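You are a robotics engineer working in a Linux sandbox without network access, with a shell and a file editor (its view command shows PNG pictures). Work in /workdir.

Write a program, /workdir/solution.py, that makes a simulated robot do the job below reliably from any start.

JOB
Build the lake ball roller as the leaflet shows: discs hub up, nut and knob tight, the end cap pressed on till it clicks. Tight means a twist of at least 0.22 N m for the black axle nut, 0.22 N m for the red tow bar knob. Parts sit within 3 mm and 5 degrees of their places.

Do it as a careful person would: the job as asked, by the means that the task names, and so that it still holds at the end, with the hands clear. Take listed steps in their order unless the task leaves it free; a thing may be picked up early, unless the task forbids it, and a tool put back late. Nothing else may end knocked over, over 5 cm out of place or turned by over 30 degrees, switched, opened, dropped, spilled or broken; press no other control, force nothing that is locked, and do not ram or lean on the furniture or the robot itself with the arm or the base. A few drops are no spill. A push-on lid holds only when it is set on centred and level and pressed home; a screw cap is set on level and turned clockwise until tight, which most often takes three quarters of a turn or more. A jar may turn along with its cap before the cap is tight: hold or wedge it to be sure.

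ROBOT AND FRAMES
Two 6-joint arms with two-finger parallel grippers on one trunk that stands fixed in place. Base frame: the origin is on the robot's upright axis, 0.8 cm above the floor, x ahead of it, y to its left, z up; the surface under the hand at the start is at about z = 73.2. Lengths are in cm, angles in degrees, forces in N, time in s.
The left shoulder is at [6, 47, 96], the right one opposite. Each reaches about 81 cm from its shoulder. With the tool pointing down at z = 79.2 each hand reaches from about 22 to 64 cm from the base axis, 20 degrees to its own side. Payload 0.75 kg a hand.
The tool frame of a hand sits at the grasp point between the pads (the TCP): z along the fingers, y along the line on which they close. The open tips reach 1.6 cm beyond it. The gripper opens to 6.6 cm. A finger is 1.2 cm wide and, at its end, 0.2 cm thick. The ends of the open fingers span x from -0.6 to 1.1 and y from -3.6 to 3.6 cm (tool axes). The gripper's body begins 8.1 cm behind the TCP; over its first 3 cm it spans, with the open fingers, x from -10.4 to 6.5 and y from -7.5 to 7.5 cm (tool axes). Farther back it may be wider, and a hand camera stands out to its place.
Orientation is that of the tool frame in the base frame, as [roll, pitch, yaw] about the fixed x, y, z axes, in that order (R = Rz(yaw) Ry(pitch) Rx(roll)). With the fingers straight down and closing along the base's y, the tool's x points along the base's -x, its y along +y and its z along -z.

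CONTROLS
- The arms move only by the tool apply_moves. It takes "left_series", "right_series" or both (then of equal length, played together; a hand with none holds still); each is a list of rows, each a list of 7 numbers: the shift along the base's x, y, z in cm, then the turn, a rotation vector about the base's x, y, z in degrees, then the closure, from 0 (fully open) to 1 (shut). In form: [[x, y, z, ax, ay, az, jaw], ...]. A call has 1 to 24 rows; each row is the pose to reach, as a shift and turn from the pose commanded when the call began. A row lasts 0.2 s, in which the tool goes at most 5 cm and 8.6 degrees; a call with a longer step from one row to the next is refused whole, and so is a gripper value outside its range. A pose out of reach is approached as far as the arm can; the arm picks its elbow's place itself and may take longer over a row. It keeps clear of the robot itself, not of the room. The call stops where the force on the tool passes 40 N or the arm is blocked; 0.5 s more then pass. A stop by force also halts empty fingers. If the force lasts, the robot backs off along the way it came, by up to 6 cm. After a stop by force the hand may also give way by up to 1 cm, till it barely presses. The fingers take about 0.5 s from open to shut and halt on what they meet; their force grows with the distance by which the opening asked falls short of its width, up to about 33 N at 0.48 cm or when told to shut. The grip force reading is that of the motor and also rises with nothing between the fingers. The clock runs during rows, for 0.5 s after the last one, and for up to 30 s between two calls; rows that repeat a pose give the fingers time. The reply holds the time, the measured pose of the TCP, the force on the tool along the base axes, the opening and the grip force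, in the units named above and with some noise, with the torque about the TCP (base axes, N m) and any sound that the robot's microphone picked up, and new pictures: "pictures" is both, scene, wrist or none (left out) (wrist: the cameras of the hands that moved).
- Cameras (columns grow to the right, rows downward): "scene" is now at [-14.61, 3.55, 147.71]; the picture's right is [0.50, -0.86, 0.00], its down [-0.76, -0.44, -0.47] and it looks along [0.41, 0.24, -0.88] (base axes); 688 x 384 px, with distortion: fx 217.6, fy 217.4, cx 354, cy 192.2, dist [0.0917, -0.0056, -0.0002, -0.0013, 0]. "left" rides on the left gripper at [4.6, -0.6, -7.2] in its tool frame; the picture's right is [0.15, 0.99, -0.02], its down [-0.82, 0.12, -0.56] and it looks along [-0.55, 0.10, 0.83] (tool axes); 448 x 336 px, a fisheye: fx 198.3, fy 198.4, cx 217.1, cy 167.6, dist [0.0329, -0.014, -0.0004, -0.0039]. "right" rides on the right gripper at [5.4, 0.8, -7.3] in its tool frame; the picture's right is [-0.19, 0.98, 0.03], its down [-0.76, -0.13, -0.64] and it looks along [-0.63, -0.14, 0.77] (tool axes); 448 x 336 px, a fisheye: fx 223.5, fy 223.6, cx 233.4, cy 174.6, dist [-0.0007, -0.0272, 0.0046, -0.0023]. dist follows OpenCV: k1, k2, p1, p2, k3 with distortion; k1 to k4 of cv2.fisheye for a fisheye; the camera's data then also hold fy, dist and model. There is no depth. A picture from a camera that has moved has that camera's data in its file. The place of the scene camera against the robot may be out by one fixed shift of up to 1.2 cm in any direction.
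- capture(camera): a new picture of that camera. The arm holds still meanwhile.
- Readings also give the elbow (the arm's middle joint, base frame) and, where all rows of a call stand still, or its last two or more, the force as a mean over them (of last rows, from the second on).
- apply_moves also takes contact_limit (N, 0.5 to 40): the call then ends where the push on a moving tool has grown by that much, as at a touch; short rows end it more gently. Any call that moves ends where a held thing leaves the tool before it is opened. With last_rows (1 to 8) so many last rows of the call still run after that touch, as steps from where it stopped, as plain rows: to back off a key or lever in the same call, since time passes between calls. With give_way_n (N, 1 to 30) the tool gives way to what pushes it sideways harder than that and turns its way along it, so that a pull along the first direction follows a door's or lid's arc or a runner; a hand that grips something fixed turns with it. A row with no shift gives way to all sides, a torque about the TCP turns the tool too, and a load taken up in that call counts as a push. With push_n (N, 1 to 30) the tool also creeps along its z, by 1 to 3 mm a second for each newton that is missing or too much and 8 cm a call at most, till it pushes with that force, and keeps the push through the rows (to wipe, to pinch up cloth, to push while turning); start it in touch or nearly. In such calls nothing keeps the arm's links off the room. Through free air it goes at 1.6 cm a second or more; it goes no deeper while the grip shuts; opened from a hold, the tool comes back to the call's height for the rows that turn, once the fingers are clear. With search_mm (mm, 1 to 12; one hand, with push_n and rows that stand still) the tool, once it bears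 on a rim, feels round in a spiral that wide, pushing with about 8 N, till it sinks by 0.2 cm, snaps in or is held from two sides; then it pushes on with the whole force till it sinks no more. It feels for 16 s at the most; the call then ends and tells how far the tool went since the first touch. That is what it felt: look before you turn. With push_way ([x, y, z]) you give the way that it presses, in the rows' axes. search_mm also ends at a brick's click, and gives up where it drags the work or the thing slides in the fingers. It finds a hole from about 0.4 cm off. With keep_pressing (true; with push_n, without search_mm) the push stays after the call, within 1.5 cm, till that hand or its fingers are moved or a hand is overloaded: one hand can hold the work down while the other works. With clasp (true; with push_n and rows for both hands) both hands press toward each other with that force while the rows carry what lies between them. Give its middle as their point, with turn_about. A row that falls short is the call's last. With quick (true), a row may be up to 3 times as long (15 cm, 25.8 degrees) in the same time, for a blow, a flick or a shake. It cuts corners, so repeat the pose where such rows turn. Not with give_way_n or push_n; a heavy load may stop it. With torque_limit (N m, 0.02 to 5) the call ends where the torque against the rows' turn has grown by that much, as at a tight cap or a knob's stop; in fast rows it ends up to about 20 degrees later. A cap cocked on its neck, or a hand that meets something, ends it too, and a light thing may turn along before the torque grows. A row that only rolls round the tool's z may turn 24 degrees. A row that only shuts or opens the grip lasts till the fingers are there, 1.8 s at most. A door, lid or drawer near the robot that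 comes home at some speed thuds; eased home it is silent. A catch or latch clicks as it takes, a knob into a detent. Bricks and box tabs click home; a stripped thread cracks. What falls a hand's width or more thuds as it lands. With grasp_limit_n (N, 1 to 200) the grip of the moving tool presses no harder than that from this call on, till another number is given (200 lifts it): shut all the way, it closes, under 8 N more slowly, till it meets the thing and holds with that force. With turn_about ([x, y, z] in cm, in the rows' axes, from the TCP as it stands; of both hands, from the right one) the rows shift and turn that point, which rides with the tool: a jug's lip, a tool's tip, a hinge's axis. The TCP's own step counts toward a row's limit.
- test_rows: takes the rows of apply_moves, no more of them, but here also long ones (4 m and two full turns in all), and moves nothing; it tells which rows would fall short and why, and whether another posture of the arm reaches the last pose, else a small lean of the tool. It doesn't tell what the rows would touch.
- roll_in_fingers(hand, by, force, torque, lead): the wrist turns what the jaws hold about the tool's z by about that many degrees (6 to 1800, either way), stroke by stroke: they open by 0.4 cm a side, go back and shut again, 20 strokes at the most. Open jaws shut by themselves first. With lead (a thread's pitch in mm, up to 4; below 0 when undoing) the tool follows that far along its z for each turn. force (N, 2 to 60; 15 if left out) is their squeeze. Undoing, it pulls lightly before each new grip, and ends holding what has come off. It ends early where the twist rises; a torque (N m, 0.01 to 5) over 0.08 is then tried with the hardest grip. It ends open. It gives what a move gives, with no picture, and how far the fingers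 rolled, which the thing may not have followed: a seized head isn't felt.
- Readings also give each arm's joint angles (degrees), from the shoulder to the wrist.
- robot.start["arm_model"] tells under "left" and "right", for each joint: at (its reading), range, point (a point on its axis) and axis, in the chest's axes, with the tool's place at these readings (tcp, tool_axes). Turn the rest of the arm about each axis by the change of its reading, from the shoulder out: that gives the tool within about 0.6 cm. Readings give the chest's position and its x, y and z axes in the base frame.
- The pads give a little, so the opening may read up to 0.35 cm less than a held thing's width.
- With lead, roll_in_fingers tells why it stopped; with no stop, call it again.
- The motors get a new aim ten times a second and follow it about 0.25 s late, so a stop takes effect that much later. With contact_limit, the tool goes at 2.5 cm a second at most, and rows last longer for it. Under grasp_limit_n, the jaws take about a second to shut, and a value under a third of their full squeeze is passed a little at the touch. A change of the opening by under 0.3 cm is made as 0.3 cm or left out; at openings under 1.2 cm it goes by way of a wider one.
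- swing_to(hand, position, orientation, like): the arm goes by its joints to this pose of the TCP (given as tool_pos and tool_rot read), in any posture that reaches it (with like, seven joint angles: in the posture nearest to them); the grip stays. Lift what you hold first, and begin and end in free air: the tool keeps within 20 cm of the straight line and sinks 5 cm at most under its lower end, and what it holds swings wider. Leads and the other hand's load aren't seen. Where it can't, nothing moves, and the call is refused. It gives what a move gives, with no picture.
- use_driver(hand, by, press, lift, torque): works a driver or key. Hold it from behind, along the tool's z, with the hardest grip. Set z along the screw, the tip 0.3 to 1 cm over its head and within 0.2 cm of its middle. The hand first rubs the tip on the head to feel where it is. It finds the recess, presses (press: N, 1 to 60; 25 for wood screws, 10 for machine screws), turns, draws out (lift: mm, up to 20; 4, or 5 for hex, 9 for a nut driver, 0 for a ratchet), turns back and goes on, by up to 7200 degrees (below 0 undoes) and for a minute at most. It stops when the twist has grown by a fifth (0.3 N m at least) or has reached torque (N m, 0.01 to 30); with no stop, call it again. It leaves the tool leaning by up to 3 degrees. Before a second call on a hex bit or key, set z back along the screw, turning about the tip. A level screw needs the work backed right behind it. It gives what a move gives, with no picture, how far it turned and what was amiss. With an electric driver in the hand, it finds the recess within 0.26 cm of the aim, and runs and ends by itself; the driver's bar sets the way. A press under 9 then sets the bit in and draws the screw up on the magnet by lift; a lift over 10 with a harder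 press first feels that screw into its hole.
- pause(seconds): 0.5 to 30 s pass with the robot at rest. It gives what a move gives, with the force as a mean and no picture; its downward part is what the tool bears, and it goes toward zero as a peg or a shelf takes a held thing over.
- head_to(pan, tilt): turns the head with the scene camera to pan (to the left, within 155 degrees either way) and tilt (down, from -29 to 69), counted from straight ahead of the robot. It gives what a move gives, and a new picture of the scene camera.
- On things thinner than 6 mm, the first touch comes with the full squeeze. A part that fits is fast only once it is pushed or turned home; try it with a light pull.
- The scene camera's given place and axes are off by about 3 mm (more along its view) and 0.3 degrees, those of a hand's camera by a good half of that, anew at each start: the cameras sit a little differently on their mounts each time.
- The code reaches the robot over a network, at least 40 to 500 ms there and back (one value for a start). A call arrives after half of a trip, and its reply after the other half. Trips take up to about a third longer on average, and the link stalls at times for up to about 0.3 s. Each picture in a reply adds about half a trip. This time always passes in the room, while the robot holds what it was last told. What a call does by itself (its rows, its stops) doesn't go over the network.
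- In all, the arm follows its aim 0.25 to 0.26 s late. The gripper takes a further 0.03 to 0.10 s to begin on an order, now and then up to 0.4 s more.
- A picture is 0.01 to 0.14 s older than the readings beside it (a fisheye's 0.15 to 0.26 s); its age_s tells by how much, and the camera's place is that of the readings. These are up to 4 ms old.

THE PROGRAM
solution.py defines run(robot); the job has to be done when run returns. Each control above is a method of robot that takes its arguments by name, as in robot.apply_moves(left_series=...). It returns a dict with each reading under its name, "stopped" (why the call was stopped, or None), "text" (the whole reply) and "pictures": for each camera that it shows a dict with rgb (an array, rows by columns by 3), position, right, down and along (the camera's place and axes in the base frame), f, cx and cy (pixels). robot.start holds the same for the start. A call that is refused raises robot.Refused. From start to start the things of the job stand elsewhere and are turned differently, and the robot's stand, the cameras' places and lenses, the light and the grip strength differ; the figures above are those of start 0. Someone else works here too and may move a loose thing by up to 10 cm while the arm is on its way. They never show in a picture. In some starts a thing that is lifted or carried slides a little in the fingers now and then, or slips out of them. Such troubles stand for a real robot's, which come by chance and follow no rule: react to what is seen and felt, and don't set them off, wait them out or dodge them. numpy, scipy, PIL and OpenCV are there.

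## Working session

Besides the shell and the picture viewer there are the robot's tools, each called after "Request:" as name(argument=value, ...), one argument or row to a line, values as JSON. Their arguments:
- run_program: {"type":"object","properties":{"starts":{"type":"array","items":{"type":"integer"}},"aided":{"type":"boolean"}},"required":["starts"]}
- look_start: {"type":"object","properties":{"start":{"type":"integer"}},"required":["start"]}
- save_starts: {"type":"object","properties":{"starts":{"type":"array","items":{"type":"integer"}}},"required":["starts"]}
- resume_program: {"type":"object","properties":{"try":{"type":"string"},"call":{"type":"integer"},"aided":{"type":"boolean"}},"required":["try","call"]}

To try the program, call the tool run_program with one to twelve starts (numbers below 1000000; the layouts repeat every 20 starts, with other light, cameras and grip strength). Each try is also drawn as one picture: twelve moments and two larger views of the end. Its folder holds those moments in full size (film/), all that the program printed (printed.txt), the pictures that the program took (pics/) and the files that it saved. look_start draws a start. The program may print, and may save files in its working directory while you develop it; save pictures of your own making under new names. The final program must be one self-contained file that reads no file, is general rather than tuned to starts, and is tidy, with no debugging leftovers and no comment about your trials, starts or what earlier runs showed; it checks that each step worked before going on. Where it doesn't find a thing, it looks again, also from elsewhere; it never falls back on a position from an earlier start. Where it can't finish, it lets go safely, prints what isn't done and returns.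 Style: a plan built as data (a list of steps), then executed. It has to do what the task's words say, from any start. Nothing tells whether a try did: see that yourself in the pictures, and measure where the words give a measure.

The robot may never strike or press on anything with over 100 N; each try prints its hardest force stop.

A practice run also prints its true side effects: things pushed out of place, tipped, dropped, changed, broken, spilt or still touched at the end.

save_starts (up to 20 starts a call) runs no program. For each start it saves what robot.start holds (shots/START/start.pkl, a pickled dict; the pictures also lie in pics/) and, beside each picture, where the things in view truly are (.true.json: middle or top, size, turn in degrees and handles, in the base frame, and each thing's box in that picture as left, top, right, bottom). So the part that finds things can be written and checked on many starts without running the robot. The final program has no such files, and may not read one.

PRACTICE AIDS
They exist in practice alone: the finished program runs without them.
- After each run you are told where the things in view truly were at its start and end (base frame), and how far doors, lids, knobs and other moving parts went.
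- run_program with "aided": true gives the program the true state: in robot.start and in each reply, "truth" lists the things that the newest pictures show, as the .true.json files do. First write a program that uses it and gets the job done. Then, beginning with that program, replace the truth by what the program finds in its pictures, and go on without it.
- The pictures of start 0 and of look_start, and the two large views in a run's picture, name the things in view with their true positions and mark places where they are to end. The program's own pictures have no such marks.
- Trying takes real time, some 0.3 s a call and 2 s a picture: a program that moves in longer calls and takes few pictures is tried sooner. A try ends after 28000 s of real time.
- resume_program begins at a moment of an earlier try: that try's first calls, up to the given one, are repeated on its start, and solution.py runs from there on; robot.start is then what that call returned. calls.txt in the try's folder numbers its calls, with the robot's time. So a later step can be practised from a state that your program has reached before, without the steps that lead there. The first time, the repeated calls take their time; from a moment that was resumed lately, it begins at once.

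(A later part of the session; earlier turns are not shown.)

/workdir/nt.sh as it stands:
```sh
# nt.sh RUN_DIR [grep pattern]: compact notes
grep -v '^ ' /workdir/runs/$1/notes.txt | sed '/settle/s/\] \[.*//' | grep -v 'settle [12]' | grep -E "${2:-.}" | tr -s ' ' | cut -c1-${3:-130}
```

```bash
cd /workdir && sh nt.sh 033_start124 'pick|inspect|grip|down|TROUBLE' 200 | head -80
```

```text
25 pick left white bush [50.82 14.14] [ 17.37 408. 35. 3.42 0. 0. 0. ]
27 inspect white bush [50.73 14.04 74.28] 1.00
28 down [-0.14 0.09 -0.16]
29 grip 2.64
29 inspect white bush [50.88 13.84 74.34] 0.97
44 pick left orange disc [50.69 68.01] [16.83 96. 35. 5.49 0. 0. 0. ]
45 inspect orange disc [49.73 67.24 74.25] 0.16
45 pick left orange disc [55.43 76.22] [ 9.43 438. 35. 5.49 0. 0. 0. ]
46 inspect orange disc [55.34 76.14 74.28] 1.00
47 down [-0.12 -0.04 -0.05]
48 grip 2.89
48 inspect orange disc [55.51 76.09 74.31] 0.79
62 pick left black spacer [38.82 9.91] [ 14.32 384. 35. 2.99 0. 0. 0. ]
63 inspect black spacer [38.76 9.86 74.27] 0.97
64 down [ 0.01 0.08 -0.1 ]
65 grip 2.30
65 inspect black spacer [38.93 9.55 74.29] 0.97
79 pick left green disc [68.56 61.67] [ 18.24 408. 35. 4.42 0. 0. 0. ]
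80 inspect green disc [68.64 61.69 74.3 ] 1.00
81 down [0.08 0.03 0.11]
82 grip 2.93
82 inspect green disc [68.88 61.53 74.38] 0.90
96 pick left black spacer [50.96 31.65] [ 34.28 228. 35. 1.7 0. 0. 0. ]
98 inspect black spacer [50.92 31.69 74.3 ] 0.99
99 down [0.24 0.05 0.15]
100 grip 2.30
100 inspect black spacer [50.95 31.75 74.3 ] 0.99
115 pick left green disc [54.16 41.68] [ 20.25 246. 35. 5.49 0. 0. 0. ]
117 inspect green disc [54.16 41.76 74.31] 1.00
118 down [0.15 0.06 0.17]
119 grip 3.00
119 inspect green disc [54.02 41.79 74.33] 0.97
139 pick left black spacer [56.98 2.55] [ 89.91 312. 35. 1.27 0. 0. 0. ]
142 inspect black spacer [56.91 2.57 74.29] 0.97
143 down [-0.21 0.25 -0.29]
146 grip 2.30
146 inspect black spacer [56.65 2.25 74.35] 0.95
166 pick right green disc [ 70.39 -17.23] [214.57 402. 40. 4.66 0. 0. 0. ]
168 inspect green disc [ 70.32 -17.25 74.28] 1.00
169 down [0.15 0.12 0.47]
172 grip 2.93
172 inspect green disc [ 69.91 -17.95 74.28] 0.91
181 pick left green disc [40.71 9.38] [ 31.16 366.47 35. 4.19 0. 0. 0. ]
183 inspect green disc [40.78 9.36 74.29] 1.00
184 down [-0. -0.18 0.07]
185 grip 3.08
185 inspect green disc [40.82 8.92 74.3 ] 0.99
206 pick right black spacer [ 54.33 -12.65] [157.08 444. 35. 2.83 0. 0. 0. ]
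208 inspect black spacer [ 54.33 -12.62 74.28] 0.95
209 down [ 0.08 0.09 -0.01]
210 grip 2.30
210 inspect black spacer [ 54.39 -12.61 74.29] 0.95
219 pick left black spacer [39.01 3.78] [ 31.91 229.45 35. 2.6 0. 0. 0. ]
221 inspect black spacer [39.25 3.85 74.31] 0.91
222 down [0.26 0.07 0.14]
226 grip 2.30
226 inspect black spacer [39.15 3.91 74.31] 0.97
243 pick left orange disc [70.1 37.6] [ 24.95 312. 35. 3.83 0. 0. 0. ]
246 inspect orange disc [70.07 37.6 74.35] 1.00
247 down [0.2 0.22 0.07]
252 grip 2.91
252 inspect orange disc [69.9 37.47 74.43] 0.86
269 pick right white bush [ 41.21 -27.55] [151.1 96. 35. 3.34 0. 0. 0. ]
270 inspect white bush [ 41.24 -27.55 74.33] 1.00
271 down [0. 0.1 0.06]
272 grip 2.53
272 inspect white bush [ 41.25 -27.55 74.38] 0.97
281 pick left white bush [38.92 3.66] [ 32.58 229.16 35. 2.54 0. 0. 0. ]
283 inspect white bush [39.05 3.67 74.32] 1.00
284 down [-0.03 -0.16 0.07]
285 grip 2.53
285 inspect white bush [39.14 3.83 74.33] 0.94
305 pick left grey sleeve [48.19 -2.65] [ 71.84 348. 40. 3.25 0. 0. 0. ]
306 inspect grey sleeve [48.21 -2.73 75.28] 0.96
307 down [-0.1 -0.06 -0.14]
308 grip 1.88
308 inspect grey sleeve [48.14 -3.24 75.35] 1.00
333 pick left yellow bobbin [39.62 -7.42] [ 46.47 264. 35. 1.88 0. 0. 0. ]
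336 inspect yellow bobbin [39.61 -7.35 74.31] 1.00
337 down [ 0.18 -0.1 0.05]
```

```bash
cd /workdir && wc -l src/* && cat src/f_job.py src/g_plan.py
```

```text
   179 src/a_geometry.py
   423 src/b_vision.py
   181 src/c_map.py
   142 src/d_plan.py
   206 src/e_hand.py
   509 src/f_bench.py
   358 src/f_job.py
    33 src/g_plan.py
  2031 total

# ---------------------------------------------------------------------------------------------
# Fitting the parts
# ---------------------------------------------------------------------------------------------

SEARCH = np.vstack([np.zeros((3, 3)), ring(0.8, 0, 3), -ring(0.8, 0, 3), ring(1.4, 0, 6), ring(2.3, 0, 9)])


def hover(kind):
    """Height over a rod's tip at which a part arrives."""
    return 2.5 + 0.3 * kind.grip


class Job(Bench):
    """The actions of which the plan is made."""

    TRIES = 6

    def __init__(self, robot):
        super().__init__(robot)
        self.placed = None      # the rod on which the part of the present step already is
        self.done = 0  # DEV

    def approach(self, load, rod, depths):
        """The easiest way down a rod for a load: its cost, azimuth, bank and the lowest of these heights reached."""
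        arm, options = self.left.arm, [(np.inf, 0, 0, 0)]
        space = Space(arm, self.posts(rod), self.map.table, opening(load.kind))
        seat = self.seat(rod, load.kind, 0)
        for turn, bank in product((0, 180), range(-8, 9, 2)) if load.kind is BAR else product(range(0, 360, 10), [0]):
            azimuth, banked, worst = heading(seat[:, 0]) + turn, replace(load, bank=bank), 0
            cost = 0.2 * abs(wrap(azimuth - heading(seat[:3, 3] - arm.shoulder) - 30)) + 25 * abs(bank)
            for height in (rod.top + hover(load.kind), rod.top + 1, *depths):
                q = arm.joints(banked.tool_at(seat[:3, 3] + height * UP, azimuth), 3)
                if q is None:
                    break
                worst = max(worst, 2 * strain(q) + cramp(max(space.clearance(q), 0.2)))
                if height < rod.top:
                    options.append((cost + worst + 12 * height, azimuth, bank, height))
        return min(options)

    def sight_tip(self, view, rod, reach):
        """Corrects the place of a rod by a picture of its tip, or of the nut on it."""
        guess = self.on_rod(rod, rod.top)
        if rod.stack and rod.stack[-1][0] in (NUT, KNOB):
            nut = view.inspect(rod.stack[-1][0], self.seat(rod, *rod.stack[-1]), 2 * reach)
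            seen = None if nut is None else nut[:3, 3]
        else:
            seen = view.seek_tip(guess, reach)
        if seen is not None:
            rod.offset = rod.offset + (seen - guess) * (1 - UP)
            rod.sighted = True

    def bring(self, kind, rod, depths):
        """Fetches a part and holds it just over a rod's tip. Returns the azimuth and the height to go down to."""
        hand, rods = self.left, self.rods.values() if kind is BAR else [rod]

        def over(rise):
            return self.seat(rod, kind, rod.top + rise)[:3, 3]

        ways = {lean: self.approach(Load.usual(kind, lean - 2), rod, depths) for lean in LEANS if LEANS[lean] < DETOUR}
        best = min(ways, key=lambda lean: ways[lean][0] + LEANS[lean])
        least, azimuth, bank, _ = ways[best]
        if np.isinf(least):
            raise Trouble(f'the {rod.name} is out of reach')
        self.awkward = {(kind, lean): np.clip(way[0] - least, 0, DETOUR) for lean, way in ways.items()}
        if not rod.sighted or rod.level > SHOULDER - 1:
            usual, hand.jaw = replace(Load.usual(kind, best), bank=bank), 0
            self.go(hand, usual.tool_at(over(1.2 - kind.grip), azimuth), hold=2, picture=True)
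            view = self.view(hand)
            for each in rods:
                self.sight_tip(view, each, 0.3 if each.stack else 0.7)
        load = self.fetch(kind)
        cost, azimuth, load.bank, lowest = self.approach(load, rod, depths)
        note('approach', np.array([cost - 12 * depths[-1], azimuth, load.bank, lowest, load.lean]))
        if cost > least + 600:
            raise Trouble(f'the {kind.name} does not get to the {rod.name} as it is held')
        self.go(hand, load.tool_at(over(hover(kind)), azimuth), picture=True)
        self.check_hold()
        if kind is BAR:
            held = load.tool_at(over(0), azimuth) @ load.pose
            azimuth += wrap(heading(self.seat(rod, kind, 0)[:, 0]) - heading(held[:, 0]), 180)
        hand.slide(load.tool_at(over(0.5), azimuth), 0.8)
        hand.way_out = load.tool_at(over(2.5), azimuth)
        return azimuth, lowest

    def holding_at(self, rod, height, azimuth, aside=0):
        load = self.left.load
        return load.tool_at(self.seat(rod, load.kind, height)[:3, 3] + aside, azimuth)

    def check_hold(self):
        """Parts that are pressed on need a better hold than those that slide home."""
        kind = self.left.load.kind
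        if self.regard(self.left) > (0.35 if kind in (NUT, KNOB, CAP) else 0.8):
            raise Trouble(f'the {kind.name} has shifted in the fingers')

    def held_back(self, pose, pace=0.4):
        """Goes down to a pose. Returns by how much the load stays above it, counting the side bar's tipping."""
        hand, load = self.left, self.left.load
        hand.sink(pose, pace, picture=load.kind is BAR)
        if load.kind is BAR:
            self.check_hold()
        note('held', hand.miss(pose, load.foot), (pose @ load.pose)[2, 0] / DEG, ft(hand)[:3])
        return hand.miss(pose, load.foot)[2] + abs((pose @ load.pose)[2, 0]) * ROD_SPAN / 2

    def work_past(self, rod, azimuth, ledge, play):
        """Brings the load past a ledge on which it may catch, feeling round for the way."""
        hand, load = self.left, self.left.load
        for attempt, aside in enumerate(SEARCH * play):
            above, below = (self.holding_at(rod, ledge + rise, azimuth, aside) for rise in (0.35, -0.6))
            if attempt or np.hypot(*hand.miss(above, load.foot)[:2]) > 0.5 * play:
                hand.settle(above, load.foot, max(0.45 * play, 0.06), 1.5 if ledge == rod.top else 0.7)
            short = self.held_back(below)
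            if 0.17 < short < 0.42:
                short = self.held_back(shifted(below, -0.3 * UP)) - 0.12
            note('past', ledge, attempt, short)
            if short < 0.3:
                return
            hand.slide(above, 0.5, learn=False, picture=True)
            self.check_hold()
        raise Trouble(f'the {load.kind.name} does not go on')

    def lower(self, pose, pace=0.4):
        if self.held_back(pose, pace) > 0.7 and self.held_back(pose, pace) > 0.9:
            raise Trouble(f'the {self.left.load.kind.name} jams')

    def enter(self, rod, level):
        rod.stack.append((self.left.load.kind, level))
        self.placed = rod

    def strike_off(self):
        if self.placed:
            self.placed.stack.pop()
        self.placed = None

    def let_go(self, rod):
        """Leaves the load on the rod and takes the hand up and off."""
        hand, kind = self.left, self.left.load.kind
        hand.way_out = shifted(hand.way_out, -(0.5 + kind.grip) * UP)
        hand.release(opening(kind))
        hand.withdraw(hold=2, picture=True)
        if kind not in (BAR, CAP):
            self.sight_tip(self.view(hand), rod, 0.3)

    def check(self, rod):
        """Looks whether the topmost part sits where it belongs; if it lies on the table, it is fitted anew."""
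        hand, (kind, level) = self.left, rod.stack[-1]
        seat, tip = self.seat(rod, kind, level), self.on_rod(rod, 31.5)
        for azimuth in heading(tip - hand.arm.shoulder) + np.array([30, 75, -30]):
            poses = [pose_of(tip - 9.5 * rot_z(azimuth)[:, 0], leaning(azimuth, lean)) for lean in (25, 35, 10)]
            for pose in [pose for pose in poses if hand.arm.joints(pose) is not None][:1]:
                hand.jaw = 0
                self.go(hand, pose, hold=2, picture=True)
                view = self.view(hand)
                if view.inspect(kind, seat, 0.6) is not None if kind is BAR else view.shows(kind, seat):
                    return
        self.upset.add(kind.name)
        self.look_round()
        if sum(thing.credit > 1.5 for thing in self.map.present(kind)) > self.wanted(kind):
            self.strike_off()
        raise Trouble(f'the {kind.name} is not seen in its place')

    def thread(self, kind, rod):
        """Guides a part over a rod's tip and shoulder, as far down as the hand can go, and lets it slide home."""
        hand = self.left
        if not self.placed:
            depths = np.maximum(rod.top - kind.grip - np.array([4.5, 5.5, 6.5, 7.5]), rod.level)
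            azimuth, lowest = self.bring(kind, rod, np.minimum(depths, max(SHOULDER - 1.5, rod.level)))
            self.work_past(rod, azimuth, rod.top, 0.3)
            self.enter(rod, rod.level)
            hand.sink(self.holding_at(rod, SHOULDER + 0.5, azimuth), 0.6, picture=True)
            self.regard(hand)
            if SHOULDER + 0.5 + kind.height < rod.top:
                self.sight_tip(self.view(hand), rod, 0.3)
            self.work_past(rod, azimuth, SHOULDER, 0.14)
            self.lower(self.holding_at(rod, lowest, azimuth), 1.0)
            self.let_go(rod)
        self.check(rod)

    def bridge(self, kind, rod):
        """Lays the side bar over the taller rod, then sways it about that one until it is over the other too."""
        hand, other = self.left, min(each.top for each in self.rods.values())
        if not self.placed:
            azimuth, _ = self.bring(kind, rod, [SHOULDER])
            self.work_past(rod, azimuth, rod.top, 0.13)
            self.enter(rod, SHOULDER)
            for sway in (1.2, 0.6, 1.8, 1.2, 2.5):
                self.lower(self.holding_at(rod, other + 0.3, azimuth))
                poses = [turned(self.holding_at(rod, other + 0.3 - share, azimuth),
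                                sway * np.sin(6 * np.pi * share) * UP, self.on_rod(rod, 0))
                         for share in np.linspace(0, 1, 37)]
                hand.follow([hand.posture(pose) for pose in poses], keep=True, learn=False, contact_limit=20)
                if self.held_back(shifted(poses[-1], -0.2 * UP)) < 0.5:
                    break
            self.lower(self.holding_at(rod, SHOULDER - 0.1, azimuth), 0.6)
            self.let_go(rod)
        self.check(rod)

    def screw_on(self, kind, rod):
        """Sets a nut or knob level on its thread and turns it tight."""
        hand, start = self.left, BAR_TOP + THREAD
        if not self.placed:
            azimuth, _ = self.bring(kind, rod, [start])
            self.work_past(rod, azimuth, rod.top, 0.1)
            self.lower(self.holding_at(rod, start - 0.3, azimuth))
            rod.flats, rod.pad, rod.turns = hand.azimuth, np.array([0.3, hand.load.foot[1], 1.0]), 0.0
            self.enter(rod, start)
            self.let_go(rod)
        self.check(rod)
        self.tighten(rod)
        self.check(rod)

    def stroke(self, rod, pose_at):
        """The easiest way to turn a nut, as the lean and the azimuths from which and to which the hand turns."""
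        arm, options = self.left.arm, []
        space = Space(arm, self.posts(rod), self.map.table, 4.8)
        for lean in (-8, -15, -22, -29, -36, -43):
            costs = []
            for azimuth in range(0, 360, 20):
                postures = [arm.joints(shifted(pose_at(azimuth, lean), rise * UP)) for rise in (0, 4)]
                if any(q is None for q in postures) or abs(postures[0][5]) > 150:
                    costs.append(np.inf)
                else:
                    q = postures[0]
                    costs.append(strain(q) + 2 * max(0, 72 - q[2]) + 10 / np.clip(space.clearance(q), 0.01, 1))
            for first, sweep in product(range(18), (60, 120, 180)):
                cost = np.roll(costs, -first)[:1 + sweep // 20].max() - lean + 6000 / sweep
                options.append((cost, lean, 20 * first + sweep, 20 * first))
        cost, lean, start, end = min(options)
        note('stroke', np.array(min(options)))
        if np.isinf(cost):
            raise Trouble(f'the hand cannot turn at the {rod.name}')
        return lean, start, end

    def tighten(self, rod):
        """Turns a nut or knob down, stroke by stroke, until it has resisted well beyond the twist asked for."""
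        hand, kind, firm = self.left, rod.stack[-1][0], 0

        def pose_at(azimuth, lean):
            return pose_of(self.on_rod(rod, rod.stack[-1][1] + 1.5), leaning(azimuth, lean)) @ pose_of(-rod.pad)

        def turn(a, b, step, **options):
            azimuths = np.linspace(a, b, 2 + int(abs(a - b) / step))[1:]
            return hand.follow([hand.posture(pose_at(azimuth, lean)) for azimuth in azimuths], **options)

        lean, start, end = self.stroke(rod, pose_at)
        begin, hand.jaw = start - (start - rod.flats) % 60, 1 - 4.8 / hand.OPEN
        self.go(hand, shifted(pose_at(begin, lean), 4 * UP))
        hand.way_out = hand.pose
        hand.slide(pose_at(begin, lean), 1.0)
        while firm < 4:
            hand.grip(0)
            if abs(hand.width - kind.span) > 0.6 or rod.turns > 3 * THREAD / PITCH:
                raise Trouble(f'the {kind.name} does not get tight')
            azimuth, wary = begin, firm > 0
            while firm < 4 and azimuth > end + 2:
                target = max(azimuth - 5, end) if wary else end
                stopped = turn(azimuth, target, 6, learn=False, hold=2, **({} if wary else {'torque_limit': 0.3}))
                azimuth = target + wrap(hand.azimuth - target) if stopped and not wary else target
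                if not stopped:
                    firm = (firm + 1 + (hand.twist > 0.55)) * (hand.twist > 0.3)
                wary = bool(stopped) or firm > 0
                note('turn', rod.turns, hand.width, azimuth - start, hand.twist, firm, ft(hand), hand.miss(pose_at(azimuth, lean), rod.pad))
            rod.turns, begin = rod.turns + (begin - azimuth) / 360, start
            rod.stack[-1] = kind, BAR_TOP + max(THREAD - PITCH * rod.turns, 0) * (firm < 4)
            rod.flats, hand.way_out = hand.azimuth, shifted(pose_at(azimuth, lean), 4 * UP)
            hand.grip(4.8)
            if firm < 4:
                turn(azimuth, start, 8)
                hand.way_out = shifted(pose_at(start, lean), 4 * UP)
        hand.withdraw()
        if rod.turns * PITCH < THREAD - 0.3:
            raise Trouble(f'the {kind.name} has seized before it is down')

    def press_on(self, kind, rod):
        """Sets a cap on a rod's tip and presses it home."""
        hand, level = self.left, rod.top - CAP_DEPTH
        if not self.placed:
            azimuth, _ = self.bring(kind, rod, [level])
            hand.heard = ''
            self.work_past(rod, azimuth, rod.top, 0.1)
            self.lower(self.holding_at(rod, level, azimuth))
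            rod.pad = FINGER_TIP + hand.load.foot * [0, 1, 0]
            self.enter(rod, level)
            self.let_go(rod)
        self.check(rod)
        if not hand.clicked:
            self.press(rod)
            self.check(rod)

    def press(self, rod):
        """Presses on a cap with the shut fingers, harder step by step, until it is heard to take."""
        hand, (kind, level) = self.left, rod.stack[-1]
        azimuth = self.approach(Load.usual(kind, 30), rod, [level])[1]
        touch = pose_of(self.on_rod(rod, level + kind.height), leaning(azimuth, 30)) @ pose_of(-rod.pad)
        hand.jaw = 1
        self.go(hand, shifted(touch, 3 * UP))
        hand.way_out = hand.pose
        hand.settle(shifted(touch, UP), rod.pad, 0.1)
        for rise in np.arange(0.8, -3.0, -0.2):
            stopped = hand.slide(shifted(touch, rise * UP), 0.4, shifted(touch, (rise + 0.2) * UP), learn=False)
            note('press', rise, hand.miss(touch, rod.pad), ft(hand), hand.heard)
            if stopped or hand.clicked:
                break
        hand.follow([hand.q], learn=False)
        hand.withdraw()
        if not hand.clicked:
            raise Trouble(f'the {kind.name} does not click')

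    def free_hands(self):
        """Takes both hands out of where they are and puts down what they hold."""
        for hand in (self.left, self.right):
            if hand.jaw == 1 and not hand.load:
                hand.grip(hand.width + 1.8)
            hand.withdraw()
            if hand.lost:
                kind, hand.lost = hand.lost, None
                self.upset.add(kind.name)
                hand.grip(opening(kind), hold=8, picture=True)
                self.take_in(hand.view())
            if hand.load:
                self.strike_off()
                self.put_down(hand)
        self.park(self.right)

    def stand_clear(self):
        self.park(self.left)

    def attempt(self, step):
        """Tries a step several times. Returns what stood in its way at last, or None."""
        arguments = (step.kind, self.rods[step.rod]) if step.kind else ()
        self.placed = obstacle = None
        for _ in range(self.TRIES):
            try:
                if obstacle:
                    self.free_hands()
                step.action(self, *arguments)
                return None
            except (Trouble, self.robot.Refused) as trouble:
                obstacle = str(trouble)
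                note('TROUBLE', obstacle)
                print(f'{step}: {obstacle}')
                for rod in self.rods.values():
                    rod.sighted = False
        return obstacle

    def carry_out(self, plan):
        for index, step in enumerate(plan):
            if index < self.done: continue  # DEV
            self.done = index; checkpoint(self, str(step))  # DEV
            obstacle = self.attempt(step)
            if obstacle:
                self.attempt(Step(Job.free_hands))
                self.attempt(Step(Job.stand_clear))
                print(f'Stopped because {obstacle}. Not done:', '; '.join(map(str, plan[index:-1][:2])))
                return
        checkpoint(self, 'end')  # DEV
        print('The roller is built.')


# ---------------------------------------------------------------------------------------------
# The leaflet's steps
# ---------------------------------------------------------------------------------------------

@dataclass(frozen=True)
class Step:
    action: Callable
    kind: Kind = None
    rod: str = None

    def __str__(self):
        name = self.action.__name__.replace('_', ' ')
        return f'{name} {self.kind.name} ({self.rod})' if self.kind else name


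AXLE_STACK = (BUSH, ORANGE, SPACER, GREEN, SPACER, GREEN, SPACER, GREEN, SPACER, ORANGE, BUSH)
TOW_BAR_STACK = (SLEEVE, BOBBIN, SLEEVE)
PLAN = [
    Step(Job.survey),
    Step(Job.make_room),
    *[Step(Job.thread, kind, 'axle') for kind in AXLE_STACK],
    *[Step(Job.thread, kind, 'tow bar') for kind in TOW_BAR_STACK],
    Step(Job.bridge, BAR, 'axle'),
    Step(Job.screw_on, NUT, 'axle'),
    Step(Job.screw_on, KNOB, 'tow bar'),
    Step(Job.press_on, CAP, 'axle'),
    Step(Job.stand_clear),
]


def run(robot):
    Job(robot).carry_out(PLAN)
```

```bash
cd /workdir; sh nt.sh 033_start124 '.' 200 | awk '$1>=0' | grep -n "knob" | head -5; sh nt.sh 033_start124 'pick|inspect|grip|down|TROUBLE' 160 | tail -52
```

```text
428:560 ===== screw on red tow bar knob (tow bar)
430:564 pick right red tow bar knob [ 40.99 -18.04] [152.76 99.96 35. 5.79 0. 0. 0. ]
431:566 inspect red tow bar knob [ 41.03 -18.04 74.31] 0.99
435:570 inspect red tow bar knob [ 41.22 -17.99 74.23] 0.83
438:577 pick left red tow bar knob [39.33 3.76] [ 36.81 397.15 35. 4.48 0. 0. 0. ]
605 pick left red tow bar knob [39.26 4.36] [ 69.62 127.77 0. 6.57 0. 37. 37. ]
607 pick left red tow bar knob [39.26 4.35] [ 12.02 224.5 35. 2.92 0. 0. -0. ]
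609 pick left red tow bar knob [39.26 4.36] [ 69.61 127.7 0. 6.57 0. 37. 37. ]
610 pick left red tow bar knob [39.26 4.35] [ 12.3 224.21 35. 2.85 0. 0. -0. ]
612 pick left red tow bar knob [39.26 4.36] [ 69.63 127.65 0. 6.57 0. 37. 37. ]
614 pick left red tow bar knob [39.26 4.35] [ 11.88 224.65 35. 2.95 0. 0. -0. ]
616 pick left red tow bar knob [39.26 4.36] [ 69.64 127.12 0. 6.56 0. 37. 37. ]
618 pick left red tow bar knob [39.26 4.35] [ 12.44 224.12 35. 2.84 0. 0. -0. ]
620 TROUBLE the red tow bar knob cannot be picked up
623 pick left red tow bar knob [39.26 4.36] [ 73.11 127.54 0. 6.56 0. 37. 37. ]
625 pick left red tow bar knob [39.26 4.35] [ 12.34 224.23 35. 2.85 0. 0. -0. ]
627 pick left red tow bar knob [39.26 4.36] [ 69.64 127.03 0. 6.56 0. 37. 37. ]
629 pick left red tow bar knob [39.26 4.35] [ 12.49 224.11 35. 2.82 0. 0. -0. ]
631 pick left red tow bar knob [39.26 4.36] [ 69.64 127.25 0. 6.56 0. 37. 37. ]
633 pick left red tow bar knob [39.26 4.35] [ 11.86 224.72 35. 2.96 0. 0. -0. ]
635 pick left red tow bar knob [39.26 4.36] [ 69.66 127.27 0. 6.56 0. 37. 37. ]
637 pick left red tow bar knob [39.26 4.35] [ 13.55 223.24 35. 2.64 0. 0. -0. ]
639 pick left red tow bar knob [39.26 4.36] [ 69.61 127.5 0. 6.56 0. 37. 37. ]
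641 pick left red tow bar knob [39.26 4.35] [ 12.13 224.43 35. 2.89 0. 0. -0. ]
643 TROUBLE the red tow bar knob cannot be picked up
646 pick left red tow bar knob [39.26 4.36] [ 73.13 127.77 0. 6.56 0. 37. 37. ]
648 pick left red tow bar knob [39.26 4.35] [ 12.55 224.1 35. 2.81 0. 0. -0. ]
650 pick left red tow bar knob [39.26 4.36] [ 69.64 127.11 0. 6.56 0. 37. 37. ]
652 pick left red tow bar knob [39.26 4.35] [ 12.03 224.61 35. 2.92 0. 0. -0. ]
654 pick left red tow bar knob [39.26 4.36] [ 69.63 127.63 0. 6.56 0. 37. 37. ]
656 pick left red tow bar knob [39.26 4.35] [ 13.09 223.64 35. 2.71 0. 0. -0. ]
658 pick left red tow bar knob [39.26 4.36] [ 69.62 127.46 0. 6.56 0. 37. 37. ]
660 pick left red tow bar knob [39.26 4.35] [ 11.99 224.62 35. 2.92 0. 0. -0. ]
662 pick left red tow bar knob [39.26 4.36] [ 69.65 127.37 0. 6.56 0. 37. 37. ]
664 pick left red tow bar knob [39.26 4.35] [ 12.1 224.51 35. 2.9 0. 0. -0. ]
666 TROUBLE the red tow bar knob cannot be picked up
669 pick left red tow bar knob [39.26 4.36] [ 73.11 126.81 0. 6.56 0. 37. 37. ]
671 pick left red tow bar knob [39.26 4.35] [ 12.86 223.74 35. 2.76 0. 0. -0. ]
673 pick left red tow bar knob [39.26 4.36] [ 69.61 127.24 0. 6.56 0. 37. 37. ]
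675 pick left red tow bar knob [39.26 4.35] [ 12.9 223.69 35. 2.75 0. 0. -0. ]
677 pick left red tow bar knob [39.26 4.36] [ 69.62 127.26 0. 6.56 0. 37. 37. ]
680 down [-0.17 -0.02 0.06]
681 grip 3.65
686 pick left red tow bar knob [40.59 6.29] [ 7.12 39.97 35. 5.14 0. 0. 0. ]
687 inspect red tow bar knob [40.35 6.75 74.31] 1.00
687 pick left red tow bar knob [40.35 6.75] [ 11.02 371.28 35. 3.85 0. 0. 0. ]
688 inspect red tow bar knob [40.38 6.74 74.3 ] 0.97
689 down [-0.08 -0.07 0.01]
690 grip 2.98
690 inspect red tow bar knob [40.58 6.21 74.33] 0.82
715 inspect red tow bar knob [58.94 14.92 98.32] 1.00
962 inspect black axle nut [59.88 24.07 97.57] 0.89
962 pick left blue end cap [ 35.44 -10.66] [ 23.63 258. 35. 4.59 0. 0. -0. ]
964 inspect blue end cap [ 35.43 -10.66 74.33] 1.00
965 down [-0.04 -0.02 -0.22]
968 grip 1.50
968 inspect blue end cap [ 35.19 -10.71 74.35] 0.93
```

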